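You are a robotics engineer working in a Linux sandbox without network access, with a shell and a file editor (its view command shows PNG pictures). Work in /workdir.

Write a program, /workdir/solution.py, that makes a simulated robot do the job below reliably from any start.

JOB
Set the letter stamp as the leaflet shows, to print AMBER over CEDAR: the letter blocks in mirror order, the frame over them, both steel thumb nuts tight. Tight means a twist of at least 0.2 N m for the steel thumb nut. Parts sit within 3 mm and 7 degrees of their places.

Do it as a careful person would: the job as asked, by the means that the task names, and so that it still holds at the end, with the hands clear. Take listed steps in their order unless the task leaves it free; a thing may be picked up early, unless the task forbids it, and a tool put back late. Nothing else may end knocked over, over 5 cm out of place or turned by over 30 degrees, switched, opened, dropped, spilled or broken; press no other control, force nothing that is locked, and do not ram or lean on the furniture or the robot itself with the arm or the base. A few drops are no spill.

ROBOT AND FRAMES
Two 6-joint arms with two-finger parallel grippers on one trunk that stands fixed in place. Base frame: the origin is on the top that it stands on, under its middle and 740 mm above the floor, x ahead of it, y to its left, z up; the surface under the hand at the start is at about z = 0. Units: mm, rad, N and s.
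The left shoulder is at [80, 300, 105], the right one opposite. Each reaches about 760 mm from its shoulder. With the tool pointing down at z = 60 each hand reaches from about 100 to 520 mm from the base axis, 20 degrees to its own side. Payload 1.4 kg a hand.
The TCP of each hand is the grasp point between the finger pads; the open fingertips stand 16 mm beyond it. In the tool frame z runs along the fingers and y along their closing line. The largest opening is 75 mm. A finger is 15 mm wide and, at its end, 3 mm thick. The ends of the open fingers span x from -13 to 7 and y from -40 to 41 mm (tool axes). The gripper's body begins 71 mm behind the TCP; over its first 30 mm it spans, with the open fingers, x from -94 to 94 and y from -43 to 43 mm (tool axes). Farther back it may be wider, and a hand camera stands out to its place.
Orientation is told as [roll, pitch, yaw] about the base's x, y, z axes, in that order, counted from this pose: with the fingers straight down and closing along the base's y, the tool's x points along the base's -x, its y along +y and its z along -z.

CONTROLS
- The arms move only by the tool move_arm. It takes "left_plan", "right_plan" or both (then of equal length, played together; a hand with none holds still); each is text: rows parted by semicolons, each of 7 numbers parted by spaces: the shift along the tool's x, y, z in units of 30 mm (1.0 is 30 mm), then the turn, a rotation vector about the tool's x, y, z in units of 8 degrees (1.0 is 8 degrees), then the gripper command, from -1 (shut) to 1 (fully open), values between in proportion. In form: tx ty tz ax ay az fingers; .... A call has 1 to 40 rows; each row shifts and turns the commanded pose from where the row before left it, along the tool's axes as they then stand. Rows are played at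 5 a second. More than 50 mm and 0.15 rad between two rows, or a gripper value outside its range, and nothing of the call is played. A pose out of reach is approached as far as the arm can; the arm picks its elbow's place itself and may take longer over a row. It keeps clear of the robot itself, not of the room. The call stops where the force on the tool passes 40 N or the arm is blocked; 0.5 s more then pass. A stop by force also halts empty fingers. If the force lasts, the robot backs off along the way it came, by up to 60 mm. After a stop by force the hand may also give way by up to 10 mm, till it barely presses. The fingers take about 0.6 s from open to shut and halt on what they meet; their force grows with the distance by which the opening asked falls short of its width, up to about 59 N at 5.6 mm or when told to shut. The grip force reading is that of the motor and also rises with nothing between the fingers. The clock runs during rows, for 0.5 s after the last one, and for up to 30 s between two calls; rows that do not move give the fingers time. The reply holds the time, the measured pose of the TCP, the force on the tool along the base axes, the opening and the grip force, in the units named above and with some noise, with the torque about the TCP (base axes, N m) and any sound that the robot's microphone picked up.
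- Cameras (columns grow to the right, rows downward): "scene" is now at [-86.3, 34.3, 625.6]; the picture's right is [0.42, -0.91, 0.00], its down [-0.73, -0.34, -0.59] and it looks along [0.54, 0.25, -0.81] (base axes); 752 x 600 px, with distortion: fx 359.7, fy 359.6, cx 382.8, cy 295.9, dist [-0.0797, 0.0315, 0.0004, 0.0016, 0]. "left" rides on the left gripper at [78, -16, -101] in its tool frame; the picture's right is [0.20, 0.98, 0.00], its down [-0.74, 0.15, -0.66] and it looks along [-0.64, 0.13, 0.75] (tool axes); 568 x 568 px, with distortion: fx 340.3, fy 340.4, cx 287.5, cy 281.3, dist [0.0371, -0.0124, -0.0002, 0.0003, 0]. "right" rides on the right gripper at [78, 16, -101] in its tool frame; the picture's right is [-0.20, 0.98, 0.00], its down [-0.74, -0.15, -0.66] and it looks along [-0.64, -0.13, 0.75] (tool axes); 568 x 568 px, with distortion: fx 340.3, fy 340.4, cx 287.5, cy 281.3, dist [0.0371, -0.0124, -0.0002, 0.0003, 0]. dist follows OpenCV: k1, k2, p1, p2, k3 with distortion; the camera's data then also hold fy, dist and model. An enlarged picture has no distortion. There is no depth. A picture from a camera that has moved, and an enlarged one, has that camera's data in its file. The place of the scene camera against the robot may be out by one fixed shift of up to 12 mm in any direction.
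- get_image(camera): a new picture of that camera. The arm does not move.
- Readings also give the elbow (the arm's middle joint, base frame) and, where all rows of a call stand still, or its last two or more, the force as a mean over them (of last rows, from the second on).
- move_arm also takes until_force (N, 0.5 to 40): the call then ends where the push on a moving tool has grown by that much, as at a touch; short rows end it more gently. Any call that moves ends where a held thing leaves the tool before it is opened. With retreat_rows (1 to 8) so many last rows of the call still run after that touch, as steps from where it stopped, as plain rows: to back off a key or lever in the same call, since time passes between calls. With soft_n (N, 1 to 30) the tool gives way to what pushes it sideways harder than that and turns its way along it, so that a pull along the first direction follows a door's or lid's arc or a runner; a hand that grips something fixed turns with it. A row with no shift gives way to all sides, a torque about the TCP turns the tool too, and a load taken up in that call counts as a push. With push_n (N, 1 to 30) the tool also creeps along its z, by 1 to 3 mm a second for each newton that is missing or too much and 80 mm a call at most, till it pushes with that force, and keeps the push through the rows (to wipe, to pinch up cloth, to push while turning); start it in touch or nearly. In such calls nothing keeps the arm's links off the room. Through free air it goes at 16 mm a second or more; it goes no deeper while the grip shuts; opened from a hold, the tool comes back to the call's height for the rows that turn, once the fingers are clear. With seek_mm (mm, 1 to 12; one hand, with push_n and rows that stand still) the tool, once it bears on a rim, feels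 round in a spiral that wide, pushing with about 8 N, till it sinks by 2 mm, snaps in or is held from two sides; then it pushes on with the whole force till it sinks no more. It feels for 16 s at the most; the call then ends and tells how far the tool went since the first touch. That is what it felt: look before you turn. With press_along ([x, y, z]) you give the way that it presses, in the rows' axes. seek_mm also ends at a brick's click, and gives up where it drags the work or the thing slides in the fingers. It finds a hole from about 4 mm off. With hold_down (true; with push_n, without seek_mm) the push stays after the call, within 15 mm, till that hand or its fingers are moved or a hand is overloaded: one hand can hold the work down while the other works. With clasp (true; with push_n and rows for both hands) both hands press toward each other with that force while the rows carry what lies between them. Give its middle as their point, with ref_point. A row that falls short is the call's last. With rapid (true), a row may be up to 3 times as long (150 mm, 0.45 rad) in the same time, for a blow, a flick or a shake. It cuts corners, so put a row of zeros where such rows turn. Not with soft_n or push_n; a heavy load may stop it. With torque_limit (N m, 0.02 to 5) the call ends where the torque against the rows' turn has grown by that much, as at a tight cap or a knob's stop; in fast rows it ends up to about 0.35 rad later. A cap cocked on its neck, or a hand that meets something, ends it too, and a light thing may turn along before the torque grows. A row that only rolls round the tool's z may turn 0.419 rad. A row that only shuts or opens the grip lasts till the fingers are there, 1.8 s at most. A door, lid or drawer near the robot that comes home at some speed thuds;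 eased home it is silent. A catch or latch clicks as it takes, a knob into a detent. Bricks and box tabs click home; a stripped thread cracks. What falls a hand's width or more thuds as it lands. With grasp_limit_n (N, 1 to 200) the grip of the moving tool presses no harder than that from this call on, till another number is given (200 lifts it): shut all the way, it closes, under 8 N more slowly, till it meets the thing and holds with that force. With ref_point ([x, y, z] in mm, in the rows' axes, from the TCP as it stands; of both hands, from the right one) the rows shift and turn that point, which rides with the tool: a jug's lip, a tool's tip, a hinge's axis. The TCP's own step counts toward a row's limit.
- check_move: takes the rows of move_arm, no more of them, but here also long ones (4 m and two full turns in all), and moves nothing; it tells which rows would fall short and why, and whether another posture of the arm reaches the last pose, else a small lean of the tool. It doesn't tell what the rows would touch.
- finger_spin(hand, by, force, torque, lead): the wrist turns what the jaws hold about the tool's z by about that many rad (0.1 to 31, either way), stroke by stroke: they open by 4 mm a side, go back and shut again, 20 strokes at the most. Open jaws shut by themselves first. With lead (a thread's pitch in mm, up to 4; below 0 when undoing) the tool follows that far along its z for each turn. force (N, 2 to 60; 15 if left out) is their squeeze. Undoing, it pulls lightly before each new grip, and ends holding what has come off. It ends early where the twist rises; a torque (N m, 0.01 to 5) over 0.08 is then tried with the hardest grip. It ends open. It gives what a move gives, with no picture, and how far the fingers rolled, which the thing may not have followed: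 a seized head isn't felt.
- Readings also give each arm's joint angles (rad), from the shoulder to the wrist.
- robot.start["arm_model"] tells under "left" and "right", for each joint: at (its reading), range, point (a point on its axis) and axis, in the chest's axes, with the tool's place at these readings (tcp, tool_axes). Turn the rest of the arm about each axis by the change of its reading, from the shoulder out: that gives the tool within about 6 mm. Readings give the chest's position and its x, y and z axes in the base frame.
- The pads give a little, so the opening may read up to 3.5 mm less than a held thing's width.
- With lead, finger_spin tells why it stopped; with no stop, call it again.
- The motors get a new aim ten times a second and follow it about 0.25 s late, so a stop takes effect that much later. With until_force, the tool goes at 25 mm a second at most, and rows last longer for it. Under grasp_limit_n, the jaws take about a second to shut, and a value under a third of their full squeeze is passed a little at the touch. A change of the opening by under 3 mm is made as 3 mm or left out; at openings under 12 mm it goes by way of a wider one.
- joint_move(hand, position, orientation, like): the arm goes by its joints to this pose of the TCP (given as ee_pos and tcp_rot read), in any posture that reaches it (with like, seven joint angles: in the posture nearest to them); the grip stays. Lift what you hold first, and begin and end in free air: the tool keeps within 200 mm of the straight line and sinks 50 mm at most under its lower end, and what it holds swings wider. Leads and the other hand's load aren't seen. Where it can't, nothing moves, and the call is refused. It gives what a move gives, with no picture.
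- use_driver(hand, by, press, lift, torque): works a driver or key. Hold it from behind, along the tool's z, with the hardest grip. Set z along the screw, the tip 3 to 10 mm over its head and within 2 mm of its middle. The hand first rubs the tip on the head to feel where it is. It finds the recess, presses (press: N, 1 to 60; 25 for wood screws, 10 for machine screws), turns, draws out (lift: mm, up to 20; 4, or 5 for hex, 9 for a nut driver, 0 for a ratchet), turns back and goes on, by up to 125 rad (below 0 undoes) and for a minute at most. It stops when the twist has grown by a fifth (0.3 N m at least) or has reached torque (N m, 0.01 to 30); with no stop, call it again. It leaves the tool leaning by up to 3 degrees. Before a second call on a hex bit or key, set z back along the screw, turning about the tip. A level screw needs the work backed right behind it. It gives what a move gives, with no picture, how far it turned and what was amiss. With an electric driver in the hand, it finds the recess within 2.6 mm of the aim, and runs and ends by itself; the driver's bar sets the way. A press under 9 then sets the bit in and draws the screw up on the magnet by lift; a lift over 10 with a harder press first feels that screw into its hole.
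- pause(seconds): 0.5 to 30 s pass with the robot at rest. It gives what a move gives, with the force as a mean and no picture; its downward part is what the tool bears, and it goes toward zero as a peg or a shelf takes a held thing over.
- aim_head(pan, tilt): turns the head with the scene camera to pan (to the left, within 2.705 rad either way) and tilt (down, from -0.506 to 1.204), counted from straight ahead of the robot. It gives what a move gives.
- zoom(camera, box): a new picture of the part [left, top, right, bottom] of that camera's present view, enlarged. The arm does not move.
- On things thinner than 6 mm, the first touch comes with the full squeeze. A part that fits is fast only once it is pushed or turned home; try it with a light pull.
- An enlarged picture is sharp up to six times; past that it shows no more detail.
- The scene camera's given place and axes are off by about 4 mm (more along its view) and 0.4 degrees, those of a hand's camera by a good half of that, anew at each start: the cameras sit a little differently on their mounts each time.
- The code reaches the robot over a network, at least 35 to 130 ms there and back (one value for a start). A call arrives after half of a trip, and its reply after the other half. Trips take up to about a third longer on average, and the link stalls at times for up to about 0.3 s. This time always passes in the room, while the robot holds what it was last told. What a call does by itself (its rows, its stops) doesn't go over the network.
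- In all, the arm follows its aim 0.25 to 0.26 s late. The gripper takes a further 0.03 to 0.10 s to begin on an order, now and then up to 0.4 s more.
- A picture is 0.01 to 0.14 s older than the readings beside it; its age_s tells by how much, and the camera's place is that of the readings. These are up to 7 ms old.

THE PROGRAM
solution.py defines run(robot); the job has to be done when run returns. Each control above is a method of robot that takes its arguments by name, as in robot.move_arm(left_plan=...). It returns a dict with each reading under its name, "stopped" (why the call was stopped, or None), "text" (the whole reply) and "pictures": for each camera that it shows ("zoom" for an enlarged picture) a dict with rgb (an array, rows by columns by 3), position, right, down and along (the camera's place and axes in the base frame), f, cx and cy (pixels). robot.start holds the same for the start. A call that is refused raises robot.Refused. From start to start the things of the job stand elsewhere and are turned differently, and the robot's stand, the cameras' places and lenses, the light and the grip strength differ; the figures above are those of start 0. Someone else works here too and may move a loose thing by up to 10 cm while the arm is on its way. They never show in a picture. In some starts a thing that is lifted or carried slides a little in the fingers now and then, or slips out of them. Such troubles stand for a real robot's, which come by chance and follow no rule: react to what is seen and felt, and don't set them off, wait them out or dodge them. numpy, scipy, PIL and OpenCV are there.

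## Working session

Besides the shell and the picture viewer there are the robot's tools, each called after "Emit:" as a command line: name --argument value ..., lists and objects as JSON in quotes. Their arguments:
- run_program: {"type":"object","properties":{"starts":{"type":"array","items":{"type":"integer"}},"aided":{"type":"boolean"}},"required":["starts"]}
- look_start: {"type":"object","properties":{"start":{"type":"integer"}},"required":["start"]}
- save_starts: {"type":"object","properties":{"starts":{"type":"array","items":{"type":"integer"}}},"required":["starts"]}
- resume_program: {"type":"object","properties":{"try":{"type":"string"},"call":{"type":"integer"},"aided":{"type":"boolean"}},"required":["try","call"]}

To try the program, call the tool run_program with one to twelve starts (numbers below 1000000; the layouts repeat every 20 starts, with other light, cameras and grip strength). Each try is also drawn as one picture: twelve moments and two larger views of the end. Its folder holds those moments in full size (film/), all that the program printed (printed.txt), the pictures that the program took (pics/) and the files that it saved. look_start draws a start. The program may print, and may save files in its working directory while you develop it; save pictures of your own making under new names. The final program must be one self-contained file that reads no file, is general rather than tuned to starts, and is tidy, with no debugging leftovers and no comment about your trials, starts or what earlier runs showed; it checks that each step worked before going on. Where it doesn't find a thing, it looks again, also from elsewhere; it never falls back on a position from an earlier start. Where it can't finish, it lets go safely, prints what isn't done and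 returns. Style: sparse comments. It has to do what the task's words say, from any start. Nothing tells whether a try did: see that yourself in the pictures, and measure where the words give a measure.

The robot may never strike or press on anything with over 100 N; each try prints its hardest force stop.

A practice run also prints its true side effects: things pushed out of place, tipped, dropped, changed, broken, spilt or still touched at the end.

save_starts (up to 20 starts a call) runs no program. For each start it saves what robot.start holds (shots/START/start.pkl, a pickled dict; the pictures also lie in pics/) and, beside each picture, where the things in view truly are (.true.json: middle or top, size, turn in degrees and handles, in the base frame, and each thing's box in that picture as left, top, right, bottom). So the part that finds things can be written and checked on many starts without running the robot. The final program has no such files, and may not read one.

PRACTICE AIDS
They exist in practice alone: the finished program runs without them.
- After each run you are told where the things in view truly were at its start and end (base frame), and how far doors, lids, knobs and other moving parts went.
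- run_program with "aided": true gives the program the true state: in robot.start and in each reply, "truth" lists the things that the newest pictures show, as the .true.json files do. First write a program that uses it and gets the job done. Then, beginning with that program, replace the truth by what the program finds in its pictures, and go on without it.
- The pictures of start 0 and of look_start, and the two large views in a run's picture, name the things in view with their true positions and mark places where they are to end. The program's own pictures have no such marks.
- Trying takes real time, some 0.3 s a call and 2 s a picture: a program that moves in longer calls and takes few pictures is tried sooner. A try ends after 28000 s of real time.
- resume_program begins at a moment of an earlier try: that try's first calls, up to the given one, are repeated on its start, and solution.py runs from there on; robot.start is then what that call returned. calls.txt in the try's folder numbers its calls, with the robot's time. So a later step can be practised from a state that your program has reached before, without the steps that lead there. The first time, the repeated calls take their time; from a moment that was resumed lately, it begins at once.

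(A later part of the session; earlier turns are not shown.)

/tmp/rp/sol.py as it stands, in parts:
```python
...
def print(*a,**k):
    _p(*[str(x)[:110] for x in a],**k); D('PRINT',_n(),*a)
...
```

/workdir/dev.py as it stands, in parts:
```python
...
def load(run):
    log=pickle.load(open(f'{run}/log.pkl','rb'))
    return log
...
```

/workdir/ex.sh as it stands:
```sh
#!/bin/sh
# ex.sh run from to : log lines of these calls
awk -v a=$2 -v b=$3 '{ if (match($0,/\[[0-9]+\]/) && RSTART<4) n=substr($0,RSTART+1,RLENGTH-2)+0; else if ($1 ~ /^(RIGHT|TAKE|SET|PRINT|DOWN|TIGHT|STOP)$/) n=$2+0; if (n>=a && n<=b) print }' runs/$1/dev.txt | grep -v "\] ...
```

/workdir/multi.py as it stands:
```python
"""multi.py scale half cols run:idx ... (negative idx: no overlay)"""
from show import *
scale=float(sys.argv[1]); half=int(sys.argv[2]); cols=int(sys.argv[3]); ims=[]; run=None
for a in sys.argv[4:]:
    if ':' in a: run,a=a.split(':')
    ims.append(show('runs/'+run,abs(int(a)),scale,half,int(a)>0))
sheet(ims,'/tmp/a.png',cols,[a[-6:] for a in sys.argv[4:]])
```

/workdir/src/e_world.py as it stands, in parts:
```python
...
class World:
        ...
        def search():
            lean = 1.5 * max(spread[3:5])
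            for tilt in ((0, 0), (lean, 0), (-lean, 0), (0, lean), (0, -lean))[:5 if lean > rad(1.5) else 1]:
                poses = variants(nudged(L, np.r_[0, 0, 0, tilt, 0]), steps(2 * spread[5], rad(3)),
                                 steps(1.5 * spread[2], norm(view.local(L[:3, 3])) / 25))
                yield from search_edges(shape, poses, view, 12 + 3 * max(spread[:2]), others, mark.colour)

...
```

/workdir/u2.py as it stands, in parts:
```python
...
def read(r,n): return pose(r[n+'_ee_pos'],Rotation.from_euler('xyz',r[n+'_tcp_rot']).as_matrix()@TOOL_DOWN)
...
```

View /tmp/a.png

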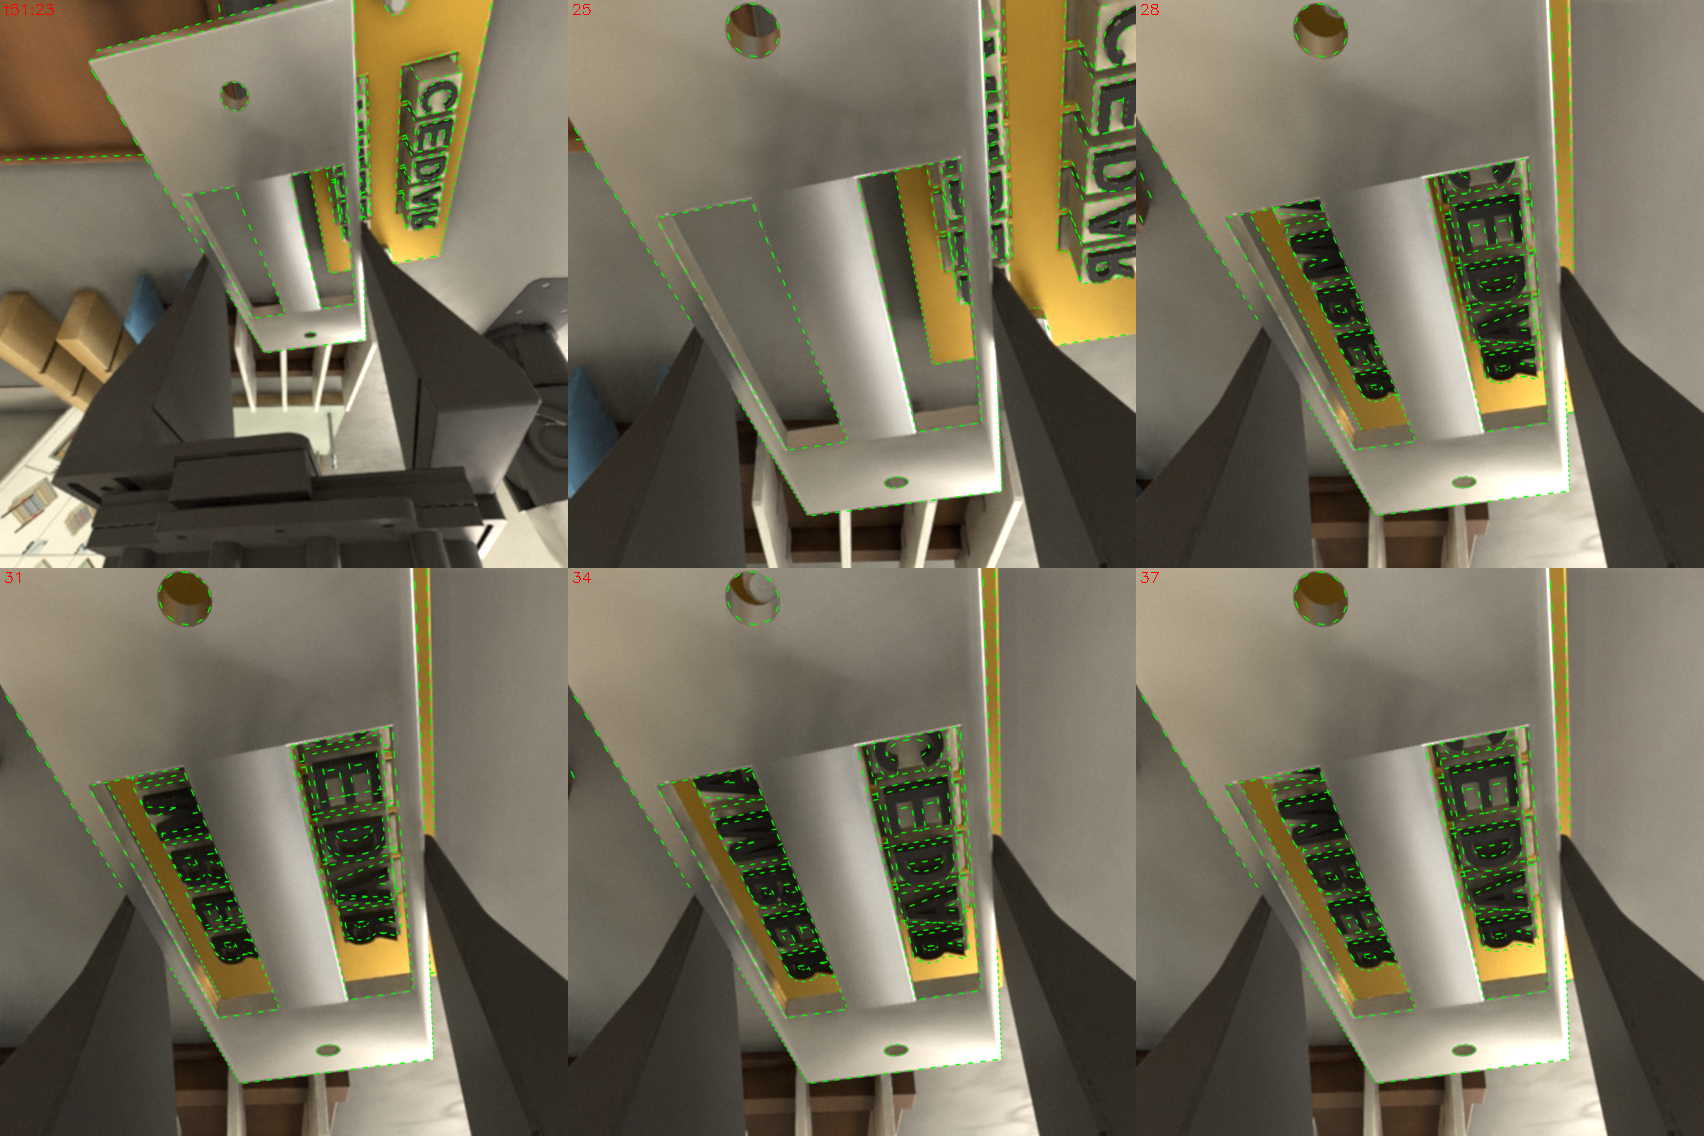

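```bash
cd /workdir && grep -n "stroke" runs/051_start67/dev.txt | sed -n '7,10p' | cut -c1-60; n=$(grep "stroke" runs/051_start67/dev.txt | sed -n '8p' | sed 's/^ *\[\([0-9]*\).*/\1/'); ./ex.sh 051_start67 $((n-10)) $((n+22)); ./ex.sh 051_start67 0 $n | grep "seat 1[012]" | tail -4; ./py multi.py 1 0 3 051_start67:$((n-2)) $((n+3)) 564 && echo ok
```

```text
405:  [405] stroke None [-1.0, -3.2, 8.0] 0.04 24.8
408:  [410] stroke None [-1.7, -1.1, 3.5] 0.01 24.8
412:  [417] stroke None [2.1, -1.6, 0.7] 0.03 24.8
416:  [424] stroke None [0.6, -2.5, 4.1] 0.04 24.8
 [400] stroke None [0.2, -3.7, 5.2] 0.03 24.4
 [403] sight left holder [-0.31, -0.92, 0.38, -0.37, 0.41, -0.28]), 0.86, 278) 0.6
 [404] grip 24.8 True
 [405] stroke None [-1.0, -3.2, 8.0] 0.04 24.8
 [408] sight left holder [0.37, -0.82, 0.05, -0.38, 0.48, -0.33]), 0.87, 272) 0.6
 [409] grip 24.8 True
 [410] stroke None [-1.7, -1.1, 3.5] 0.01 24.8
 [413] sight left holder [-0.29, -0.82, -1.1 , 0.33, -0.58, -0.3 ]), 0.73, 279) 1.2
 [415] sight left holder [-0.18, 0.16, 0.22, 0.07, -0.2 , 0.06]), 0.74, 273) 1.1
 [416] grip 24.8 True
 [417] stroke None [2.1, -1.6, 0.7] 0.03 24.8
 [420] sight left holder [-0.72, -0.96, -0.98, 0.05, -0.26, -0.19]), 0.75, 284) 1.2
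 [422] sight left holder [-0.04, 0.17, -0.25, 0.08, -0.09, 0.04]), 0.75, 270) 1.1
 [423] grip 24.8 True
 [424] stroke None [0.6, -2.5, 4.1] 0.04 24.8
 [427] sight left holder [-0.69, -0.72, -0.81, 0.11, -0.21, -0.19]), 0.74, 268) 1.2
 [428] grip 24.8 True
 [429] stroke None [1.8, -2.8, 4.8] 0.03 24.8
 [432] sight left holder [-0.88, -0.5 , -1.06, 0.12, -0.1 , -0.13]), 0.75, 273) 1.1
 [331] seat 10 frame True [0.19 0.08 2.5 -0.28 1.65 -0.23] 0.94 292 
 [340] seat 10 frame True [-0.02 0.31 2.86 0.23 0.53 -0.3 ] 0.99 227 
 [363] seat 11 nut True [-0.12 -0.03 6.77 0.37 -0.45 -0. ] 0.66 54 
ok
```

View /tmp/a.png

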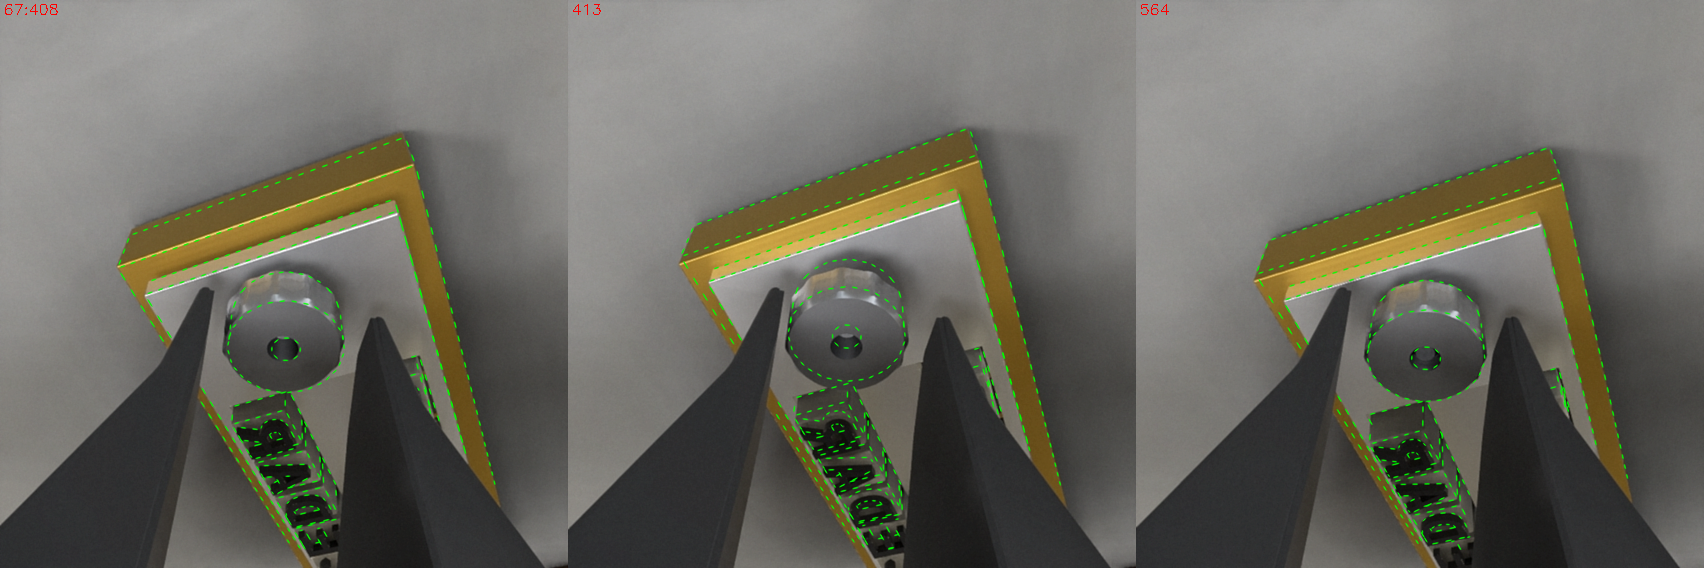

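```bash
cd /workdir && cat > /tmp/pf.py <<'E'
import pickle,sys,glob,re,numpy as np
for d in sorted(glob.glob('runs/04[7-9]*')+glob.glob('runs/05[01]*')):
    t=open(d+'/dev.txt').read(); log=pickle.load(open(d+'/log.pkl','rb'))
    S=[int(m[1]) for m in re.finditer(r'^SET (\d+) frame',t,re.M)]
    if len(S)<2: continue
    def seat(i):
        m=re.search(r'\[%d\] seat 10 frame \w+ \[(.*?)\]'%i,t); return np.round(np.array(m[1].split(),float)[2:5],1)
    a,b=S[-2:]
    side='left' if 'left_plan' in log[b-3][1] else 'right'
    print(d[-2:],seat(a),'->',seat(b),'force',log[b-3][2][side+'_wrist_force'][2], 'later',[np.round(np.array(m.split(),float)[2],1) for m in re.findall(r'seat 10 frame \w+ \[(.*?)\]',t[t.index('SET %d frame'%b):])])
E
./py /tmp/pf.py | sed 's/np.float64//g'
```

```text
49 [ 0.4 -0.4  0.1] -> [-0.  -0.3 -0.1] force 8.5 later [(-0.3)]
50 [ 1.   0.1 -0.1] -> [ 1.   0.  -0.6] force 12.8 later [(-0.1)]
51 [ 0.9  0.2 -0.4] -> [ 0.3  0.1 -0.1] force 16.1 later [(1.3)]
52 [ 4.7 -0.4  0.1] -> [ 0.9 -0.2 -0.1] force 10.9 later [(1.7)]
53 [ 2.9 -1.4 -0. ] -> [ 1.   0.4 -0.2] force 11.9 later [(1.0), (1.1), (1.2)]
54 [ 0.6  0.1 -0.3] -> [ 1.1 -0.  -0.4] force 10.7 later [(0.2), (1.4), (0.9)]
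55 [0.2 0.4 0. ] -> [0.2 0.2 0. ] force 8.8 later [(0.2)]
56 [ 3.1 -1.5  0.3] -> [ 2.7 -0.9  0.3] force 18.2 later [(1.7)]
57 [-0.2 -0.  -0.3] -> [-0.1  0.3  0.1] force 11.1 later [(-0.8)]
58 [ 1.1 -0.  -0.1] -> [1.7 0.5 0. ] force 12.0 later [(-0.1)]
59 [ 0.2  0.3 -0. ] -> [0.1 0.  0.5] force 21.5 later [(-0.1)]
60 [ 0.5 -0.3  0. ] -> [ 0.2 -0.1 -0. ] force 14.5 later [(0.6), (0.9)]
72 [ 0.7 -0.1 -0.1] -> [ 0.5 -0.2 -0.2] force 9.9 later [(1.1)]
73 [ 0.9  0.2 -0.1] -> [ 0.5  0.2 -0.2] force 10.8 later [(1.4)]
75 [ 0.  -0.3 -0.1] -> [-0.4 -0.2 -0.3] force 7.3 later [(-0.0)]
62 [1.  0.2 0.1] -> [ 0.7 -0.3  0.1] force 7.2 later [(1.0), (0.5)]
63 [ 0.8 -0.3 -0.2] -> [ 0.7 -0.3 -0.4] force 18.4 later [(1.0)]
64 [ 0.4 -0.2 -0.2] -> [ 0.5 -0.  -0.1] force 11.4 later [(-0.5)]
65 [ 1.1  0.  -0.1] -> [ 0.9  0.1 -0.2] force 11.7 later [(-0.8), (-0.6), (-0.4), (-0.4), (0.5), (-0.2)]
66 [ 0.1 -0.2 -0. ] -> [ 0.3 -0.1 -0.1] force 12.8 later [(0.9)]
67 [ 2.5 -0.3  1.6] -> [2.9 0.2 0.5] force 16.1 later [(1.4), (-1.3)]
68 [0.1 0.1 0.1] -> [-0.2  0.1  0.3] force 16.7 later [(-0.7)]
69 [ 0.4 -0.1  0.1] -> [ 0.2 -0.  -0. ] force 11.7 later [(1.2)]
70 [1.2 0.1 0. ] -> [0.4 0.3 0.3] force 11.4 later [(-0.1)]
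71 [ 4.7 -0.   0.3] -> [ 0.9 -0.3 -0.1] force 12.7 later [(2.4), (1.8)]
74 [ 0.5 -0.  -0.4] -> [ 1.  -0.3 -0.5] force 11.0 later [(1.5)]
76 [-0.  -0.4  0.1] -> [-0.2 -0.  -0.1] force 10.4 later [(1.4)]
```

```bash
cd /workdir && wc -l src/*.py && cat src/g_job.py
```

```text
   142 src/a_geom.py
   353 src/b_vision.py
   259 src/c_parts.py
   274 src/d_hand.py
   612 src/e_world.py
   181 src/f_plan.py
   476 src/g_job.py
  2297 total


# ---------------------------------------------------------------- the job

class Job:
    def __init__(self, robot):
        self.robot, self.world = robot, World(robot)
        self.planner = Planner(self.world)
        self.troubles = (Trouble, robot.Refused, ArithmeticError, LookupError, ValueError, cv2.error)
        self.holder, self.tray = self.world.holder, self.world.tray
        self.hand, self.goal, self.tight = None, None, set()

    # getting about and looking

    def park(self, hand):
        outward = math.copysign(1, hand.chain.point[0, 1])
        hand.check(hand.run(hand.way(hand.reachable(hand.unpolar(outward * rad(15), 200, 165, 0, -.1, 0)), 165)))

    def use(self, hand):
        if self.hand not in (None, hand):
            self.park(self.hand)
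        fresh, self.hand = self.hand is not hand, hand
        return fresh

    def look(self, mark, lens='wide', without=None):
        """Takes a picture and places it by a landmark; away from the landmarks it does without."""
        world, view = self.world, self.hand.picture(lens)
        if not world.sight(self.hand, view, mark, without):
            if mark.outside(self.hand.T[:3, 3]) < 12:
                raise Trouble('the %s is not where it was' % mark.name)
            world.sight(self.hand, view, self.tray if mark is self.holder else self.holder)
        return view

    def look_around(self, mark, enough):
        """Looks at a landmark from several sides with the hands' cameras, till enough() is known."""
        world, options = self.world, []
        for hand, side, along in itertools.product(world.hands, (-1, 1), (0, -.6, .6)):
            T = mark.T @ hand_down(along * mark.half[0], side * (mark.half[1] + 9), 95, side * (along - math.pi / 2))
            options.append((self.planner.strain(hand, T, 0) + abs(along), len(options), hand, T))
        for cost, _, hand, T in sorted(options)[:6]:
            if enough() or cost == math.inf:
                break
            self.use(hand)
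            hand.check(hand.run(hand.way(hand.command(T), 150), rest=2))
            view = self.look(mark)
            if not world.oriented:
                world.orient(view)
            if world.missing():
                middle = view.on_level((view.w / 2, view.h / 3), 20)[0]
                world.gather(view, middle, 80)
                world.gather_fallen([(view, middle)])

    # carrying

    def call(self, hand, T, mark):
        """Puts a hand to work near T. One that is new here first looks from higher up, and then this gives True."""
        fresh = self.use(hand) or not hand.knows(T)
        if fresh:
            high = hand.reachable(shifted(hand.command(T), (100 - T[2, 3]) * UP))
            hand.check(hand.run(hand.way(high, 165) + hand.wind_up(high, high, 0), rest=2))
            self.look(mark)
        return fresh

    def arrive(self, hand, T, mark, opening):
        self.goal = T
        self.call(hand, T, mark)
        hand.opening = opening
        hand.come_to(hand.command(T), 7, CLEAR + 22)

    def settle(self, goal, rise, tolerance):
        """Corrects the hand's pose till it is at goal(), which takes a fresh look each time."""
        hand = self.hand
        for attempt in range(7):
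            miss = gap(goal(), hand.T)
            error = max(norm(miss[:2]), deg(abs(miss[5])), deg(norm(miss[3:5])) - 1.5 + tolerance)
            if error < tolerance + (0, 0, .15, .3, .6, .9, 2.5)[attempt]:
                return miss
            if norm(miss[3:]) > .6:
                break
            hand.come_to(nudged(hand.aim, miss * (.65 if attempt and norm(miss[:2]) < 1.5 else 1)), rise)
            if hand.push > 20:
                break
        raise Trouble('the %s hand does not get to its place' % hand.side)

    def take(self, hand, part, grip):
        mark, closing = part.base, (part.T @ grip.T)[:3, 1]
        back, rise = (UP - closing * closing[2]) / math.sqrt(1 - closing[2] ** 2), 19.
        self.arrive(hand, shifted(part.T @ grip.T, rise * back), mark, grip.opening)

        def goal():
            self.world.find(part, self.look(mark, without=part))
            return shifted(part.T @ grip.T, rise * back)

        self.world.awkward.append(part.T[:3, 3])
        miss = self.settle(goal, 6, 1.5)
        height = hand.T[2, 3] + miss[2] - rise * back[2]
        hand.slide(back * (miss[2] / back[2] - rise), rest=1)
        if hand.T[2, 3] > height + 8:
            raise Trouble('something is in the way to the %s' % part.label)
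        if not hand.grip(grip.width) and hand.width > grip.width and part.name in LETTERS:
            hand.set_opening(grip.opening, 4)
            hand.slide(2.5 * UP, rest=1)
            hand.grip(grip.width)
        if not (hand.holds(grip.width) or part.name == 'fallen letter' and 11 < hand.width < 22):
            raise Trouble('the %s was not gripped' % part.label)
        view = self.look(mark, without=part)
        part.home = mark, part.local
        part.put(part.T, hand)
        part.square()
        part.gripped = part.local
        self.world.in_hand(part, view if part.name == 'frame' else hand.picture('close'), standing=True)
        part.gripped = part.local
        self.world.awkward = [p for p in self.world.awkward if norm((p - part.T[:3, 3])[:2]) > 15]

    def lift_over(self, part, T):
        """Carries the held part to the pose T, clear of what stands on the way."""
        hand, self.goal = self.hand, T @ inv(part.local)
        extra = 0 if hand.knows(self.goal) else 12
        hand.slide(10 * UP, 4)
        hand.come_to(hand.reachable(hand.command(shifted(self.goal, extra * UP))), 6,
                     CLEAR + 4 + extra + norm(part.local[:3, 3]))

    def set_down(self, part, mark, stop):
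        """Stands the held part at a stop, which is given in the axes of a landmark."""
        hand = self.hand

        def goal(height):
            return shifted(mark.T @ stop, height * UP) @ inv(part.local)

        if part.name in FALLEN:
            return self.lay_down(part, goal(9))
        hand.come_to(hand.command(goal(10)), 3, 0 if norm(gap(goal(0), hand.T)[:2]) < 15 else CLEAR + 30)
        view = self.look(mark)
        self.world.in_hand(part, view if part.name == 'frame' else hand.picture('close'))
        hand.come_to(nudged(hand.aim, gap(goal(3), hand.T)), 2)
        self.look(mark)
        hand.slide((0, 0, gap(goal(-.5), hand.T)[2]), 2, rest=1)
        part.put(flat(*part.T[:2, 3], stop[2, 3], yaw_of(part.T)), mark)
        hand.set_opening(min(75, hand.width + 10), 4)
        hand.slide(22 * UP)

    def lay_down(self, part, above):
        """Lowers the held part from a pose till the wrist feels it touch, and lets it drop onto a face."""
        hand, forces, self.goal = self.hand, [], above
        hand.slide(10 * UP, 4)
        hand.come_to(hand.command(above), 6, TALL + 20)
        while len(forces) < 3 or (forces[-1] < np.median(forces[:3]) + 4.5 and len(forces) < 13):
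            hand.slide(-1.5 * UP, rest=2)
            forces.append(hand.push)
        hand.slide(1.5 * UP)
        self.world.parts.remove(part)
        hand.set_opening(hand.width + 14, 4)
        hand.slide(40 * UP, 5)

    def stand_up(self, part):
        """Looks at a fallen part from a second side, then puts it in a free place, upright or nearer to that."""
        middle, options = part.T[:3, 3], []
        for hand, yaw, lean in itertools.product(self.world.hands, range(0, 360, 15), (0, -14, 14)):
            T = pose(middle) @ Grip(0, 45, yaw, lean).T
            parallax = norm(np.cross(*((e - middle) / norm(e - middle) for e in (part.eye, apply(T, (78, 0, -101))))))
            options.append((self.planner.strain(hand, T, 10) + 10 * max(0., .65 - parallax) + abs(lean) / 14, hand, T))
        cost, hand, T = min(options, key=lambda option: option[0])
        if cost < math.inf:
            self.arrive(hand, T, part.base, 60)
            view = self.look(part.base, without=part)
            found = self.world.tumbled(part.name, view, part.T[:3, 3], 18, part)
            if not found:
                self.world.awkward.append(middle)
                raise Trouble('the %s is not where it was' % part.label)
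            part.put(found[0][1])
        leg = self.planner.righting(part, self.hand)
        if not leg.hand:
            raise Trouble('no hand gets at the %s' % part.label)
        mark = self.world.nearest(leg.goal[:3, 3])
        stop = inv(mark.T) @ leg.goal
        self.take(leg.hand, part, leg.grip)
        self.set_down(part, mark, stop)

    def fetch(self, name, target, places, grips, any_grips):
        """Takes a part in a grip that suits one of some places on a landmark; gives that part and place."""
        for _ in range(9):
            goals = [target.T @ place for place in places]
            legs = [(self.planner.route(p, goals, grips, any_grips, self.hand), p) for p in self.world.loose(name)]
            leg, part = min(legs, key=lambda c: c[0].cost, default=(Leg(), None))
            if not leg.hand:
                break
            mark, goal = part.base, inv(target.T if leg.last else part.base.T) @ leg.goal
            if self.call(leg.hand, part.T @ leg.grip.T, mark):
                continue
            self.take(leg.hand, part, leg.grip)
            if leg.last:
                return part, goal
            self.set_down(part, mark, goal)
        raise Trouble('no %s can be brought to the %s' % (label(name), target.name))

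    # assembling

    def insert(self, part, entry, sink, tolerance, play):
        """Lowers the held part from the pose entry, where it first meets the holder, till it is seen to be in.
        Gives False if it doesn't go in or has slid by more than play in the fingers."""
        hand, clear = self.hand, 5 if part.name == 'frame' else 3
        (rise, enough), aside = (20, 3) if part.name in LETTERS else (12, sink - 1.8), np.zeros(3)

        def goal(height):
            if part.name == 'frame':
                self.world.in_hand(part, hand.picture())
                self.look(self.holder, 'close')
            else:
                self.world.in_hand(part, self.look(self.holder, 'close'))
            return shifted(self.holder.T @ entry, aside + height * UP) @ inv(part.local)

        # The frame stops short of the holder, which it would hide from the camera.
        short = math.copysign(50, apply(inv(self.holder.T), self.tray.T[:3, 3])[1]) * (part.name == 'frame')
        self.lift_over(part, self.holder.T @ shifted(entry, (0, short, 23)))
        self.look(self.holder)
        hand.come_to(nudged(hand.aim, gap(goal(clear + 1), hand.T)), rise, 0)
        for offset in (0, 0, .9, -.9, 1.7, -1.7):
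            aside = offset * hand.T[:3, 0] * (1, 1, 0)
            miss = self.settle(lambda: goal(clear), rise, tolerance)
            if miss[2] < -6:
                raise Trouble('something is in the way of the %s' % part.label)
            if part.slid() > play:
                break
            hover = hand.aim
            hand.slide((0, 0, miss[2] - clear - sink), 1.5, rest=1)
            after = gap(goal(0), hand.T)
            if 1.5 < after[2] < sink - 1.5:
                hand.slide(-2.5 * UP, 1.5, rest=1)
                after = gap(goal(0), hand.T)
            if after[2] > enough:
                return True
            hand.come_to(nudged(hover, after * (1, 1, 0, 0, 0, 0) + miss * (0, 0, 1, 1, 1, 1)), rise, 0)
        return False

    def mount(self, name, entries, grips, any_grips, sink, tolerance, play):
        """Brings a part to one of the entries of its seat and sets it in by about sink mm."""
        for _ in range(3):
            part, entry = self.fetch(name, self.holder, entries, grips, any_grips)
            if self.insert(part, entry, sink, tolerance, play):
                return part
            self.set_down(part, *part.home)
        raise Trouble('the %s does not go into its place' % label(name))

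    def leave(self, part, seat, opening):
        """Lets go of a part over its seat and checks that it sits there."""
        self.hand.set_opening(opening, 4)
        part.base, part.local, part.seat = self.holder, SEATS[seat][1], seat
        self.hand.slide(24 * UP, 5, rest=2)
        self.world.check_seat(seat, self.look(self.holder, 'wide' if part.name == 'frame' else 'close', part))
        if not self.world.seated(seat):
            raise Trouble('the %s does not sit in its place' % part.label)

    def set_row(self, row):
        """Fills five pockets from one end, so that the fingers have a neighbour on one side only."""
        def cost(side):
            name, pocket = SEATS[row[2]]
            goals, grips = [self.holder.T @ pocket], letter_grips((0, 180), (side,))
            return min([self.planner.route(part, goals, grips, letter_grips(), self.hand).cost
                        for part in self.world.loose(name)], default=0)

        seated = self.world.seated
        side = -1 if seated(row[0]) else 1 if seated(row[-1]) else min((-1, 1), key=cost)
        for seat in row[::-side]:
            if not seated(seat):
                name, pocket = SEATS[seat]
                grips = letter_grips((0, 180), [s for s in (-1, 1) if seat + s in row and seated(seat + s)])
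                part = self.mount(name, [shifted(pocket, POCKET_DEPTH * UP)], grips, letter_grips(), 6, .6, 3.5)
                self.leave(part, seat, 21)

    def set_frame(self, seat):
        """A frame that has fallen where the fingers have no room beside it goes back onto its rails by its bar."""
        part = self.world.loose('frame')[0]
        at = part.T[:3, 3]
        floor = RIM if self.holder.outside(at) < 5 else TRAY_FLOOR if self.tray.outside(at) < 30 else 0
        grips = frame_grips(at[2] - floor)
        if self.world.upset and self.planner.leg(part, part.T, [part.T], grips, None).cost > 10:
            rails = [flat(*RAILS_AT, RAILS, yaw) for yaw in (0, math.pi)]
            part, stop = self.fetch('frame', self.tray, rails, BAR_GRIPS, ())
            self.set_down(part, self.tray, stop)
            grips = frame_grips(RAILS - TRAY_FLOOR)
        part = self.mount('frame', [flat(0, 0, STUD_TOP, yaw) for yaw in (0, math.pi)], grips, grips, 8, .7, 30)
        tips = apply(self.hand.T, box_corners((-5.7, -30, TIP), (7.3, 30, TIP)))[:, 2].min()
        self.hand.slide((0, 0, RIM + 1.5 - min(tips, part.T[2, 3])), 1.5, rest=1)
        self.leave(part, seat, 70)
        self.press_frame(self.world.seated(seat))

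    def press_frame(self, frame):
        """Pushes the frame home, should it hang on the way, with the shut fingers between the rows."""
        leg = self.planner.leg(frame, frame.T, [frame.T], frame_grips(.8), self.hand)
        if leg.hand:
            def goal():
                self.look(self.holder, without=frame)
                return self.holder.T @ above

            above = flat(0, 0, RIM + FRAME_TOP + 18, 0) @ leg.grip.T
            self.arrive(leg.hand, self.holder.T @ above, self.holder, 0)
            miss = self.settle(goal, 6, 2)
            leg.hand.slide((0, 0, miss[2] - 21), 2, rest=1)
            self.leave(frame, frame.seat, 0)

    def set_nut(self, seat):
        entries = [flat(SEATS[seat][1][0, 3], 0, STUD_TOP, yaw) for yaw in np.radians(np.arange(0, 360, 30))]
        self.leave(self.mount('nut', entries, NUT_GRIPS, NUT_GRIPS, NUT_LEAD, .7, 6), seat, 34)

    def tighten(self, nut):
        """Runs a nut down stroke by stroke, then turns it slowly till the wrist feels it tight."""
        hand, first, last = self.planner.stroke(nut.T, self.hand)
        grip, first = Grip(25.4, NUT_BOSS + 1.5, 0, 0, 0), first - .2

        def at(yaw, rise=0.):
            return shifted(flat(*nut.T[:3, 3], yaw), rise * UP) @ grip.T

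        def arc(start, end, step=.14):
            yaws = np.linspace(start, end, math.ceil(abs(end - start) / step) + 2)[1:]
            return [nudged(hand.command(at(yaw)), lag) for yaw in yaws]

        def look(rise=0.):
            view = self.look(self.holder, 'close', nut)
            fit = best_fit('nut', view, [nut.T], doubt((.1, .1, 1, .005, .005, 1e-4)), self.world.around(nut))
            if fit.support < .5:
                raise Trouble('the nut is not on its stud')
            nut.local = shifted(nut.local, gap(fit.T, nut.T)[2] * UP)
            return at(first, rise)

        def straddle():
            self.arrive(hand, at(first, 18), self.holder, 34)
            miss = self.settle(lambda: look(18), 6, 1.5)
            hand.slide((0, 0, miss[2] - 18))
            lag[:5] = np.clip(gap(hand.aim, hand.command(at(first))), -8, 8)[:5]

        def release():
            hand.set_opening(34, 4)
            hand.slide(24 * UP, 5)

        def regrip():
            hand.set_opening(34)
            yaw = first + wrap(hand_yaw(hand.T) - first + 2) - 2
            hand.check(hand.run(arc(yaw, first + .2) + arc(first + .2, first), rest=1))
            for _ in range(3):
                miss = gap(look(), hand.T)
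                if norm(miss[:2]) > 10:
                    raise Trouble('the fingers have left the nut')
                if norm(miss[:2]) < 2.2 and abs(miss[2]) < 2:
                    break
                lag[:3] += miss[:3] * .7
                hand.check(hand.run(hand.line(nudged(hand.command(at(first)), lag), 2), rest=1))
            if not hand.grip(grip.width):
                raise Trouble('the nut was not gripped')

        free, turned, lag = [.05], 0., np.zeros(6)
        straddle()
        while turned < 75:
            regrip()
            stopped = hand.run(arc(first, last), rest=1, torque_limit=.25)
            twist = hand.reply[hand.side + '_torque'][2]
            turned += first - last
            if stopped:
                release()
                straddle()
            if not stopped and twist < np.median(free) + .15:
                free.append(twist)
            elif nut.T[2, 3] < NUT_SEAT + 2.5:
                regrip()
                twists = [0.]
                for M in arc(first, first - .7, .05):
                    hand.check(hand.run([M], rest=2))
                    twists.append(hand.reply[hand.side + '_torque'][2] - np.median(free))
                    if min(twists[-2:]) > .36:
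                        break
                if np.minimum(twists[1:], twists[:-1]).max() > .26:
                    release()
                    return self.tight.add(nut.seat)
        raise Trouble('the nut does not get tight')

    # the whole

    def back_off(self):
        """Takes the working hand out of the way, with what it still holds."""
        hand, part = self.hand, self.world.held()
        if hand:
            hand.run([], rest=2)
            if part and hand.width < 7:
                self.world.parts.remove(part)
                self.world.upset = True
            if not self.world.held():
                hand.set_opening(min(75, hand.width + 7), 4)
            hand.slide(max(0., 80 - hand.T[2, 3]) * UP, 5)
            self.park(hand)
            self.hand = hand if self.world.held() else None

    def take_stock(self, attempt):
        """Gets the hands clear and empty, and finds where everything is. Where the job makes no headway,
        the hands find their bearings anew."""
        world = self.world
        self.back_off()
        for hand in world.hands:
            if not hand.lenses:
                self.park(hand)
                hand.find_fingers()
        world.survey(*((0, 1), (.3, .95), (-.3, .95))[attempt % 3])
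        if world.held():
            self.set_down(world.held(), *world.held().home)
        if attempt and attempt % (6 if world.upset else 2) == 0:
            for hand in world.hands:
                hand.forget()
        self.look_around(self.holder, lambda: world.oriented)
        for mark in (self.tray, self.holder):
            self.look_around(mark, lambda: world.fallen() or not world.missing())
        if not world.oriented:
            raise Trouble("the holder's red strip is not in sight")
        self.tight = {seat for seat in self.tight if world.seated(seat)}

    def undone(self):
        return ['the %s is not in its place' % label(name) if not self.world.seated(seat) else 'a nut is not tight'
                for seat, (name, _) in enumerate(SEATS)
                if not self.world.seated(seat) or (name == 'nut' and seat not in self.tight)
                ] + ['the spare letter %s is not in its place' % name for name in self.world.strays()]

    def next_stage(self):
        """Does the letters, or else the frame and the nuts; what is done is checked before more is put over it."""
        seated = self.world.seated
        if self.world.fallen():
            return self.stand_up(min(self.world.fallen(), key=lambda part: self.planner.righting(part, self.hand).cost))
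        if not all(seated(seat) for seat in range(10)):
            if seated(10):
                raise Trouble('a letter is not seen under the frame')
            for row in (range(5), range(5, 10)):
                self.set_row(row)
            return
        if not seated(10):
            if not self.world.loose('frame'):
                raise Trouble('the frame is not in sight')
            self.set_frame(10)
        elif seated(10).T[2, 3] > RIM + 2 and not (seated(11) or seated(12)):
            self.press_frame(seated(10))
        for seat in (11, 12):
            if not seated(seat):
                self.set_nut(seat)
            if seat not in self.tight:
                self.tighten(seated(seat))
        for name in self.world.strays():
            part, stop = self.fetch(name, self.tray, [self.world.spares[name]], letter_grips(), letter_grips())
            self.set_down(part, self.tray, stop)

    def let_go(self):
        """Lowers what is still held till it touches, and opens the hand."""
        hand, part = self.hand, self.world.held()
        if part:
            mark, stop = part.home
            T = mark.T @ stop @ inv(part.local)
            hand.come_to(hand.command(shifted(T, 25 * UP)), 3, CLEAR + 30)
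            hand.run(hand.line(hand.command(T), 2), until_force=8)
            self.world.parts.remove(part)
        self.back_off()

    def run(self):
        stuck, left = 0, math.inf
        while stuck <= (12 if self.world.upset else 6):
            try:
                self.take_stock(stuck)
                if not self.undone():
                    return print('Done: the stamp is set and both nuts are tight.')
                self.next_stage()
            except self.troubles as trouble:
                print('Looking again:', trouble)
                self.planner.setbacks += [self.goal] if self.hand and self.goal is not None else []
            stuck, left = (0 if len(self.undone()) < left else stuck + 1), min(left, len(self.undone()))
        try:
            self.let_go()
        except self.troubles as trouble:
            print('While letting go:', trouble)
        print('Not done:', '; '.join(self.undone()) or 'the last check')


def run(robot):
    Job(robot).run()
```

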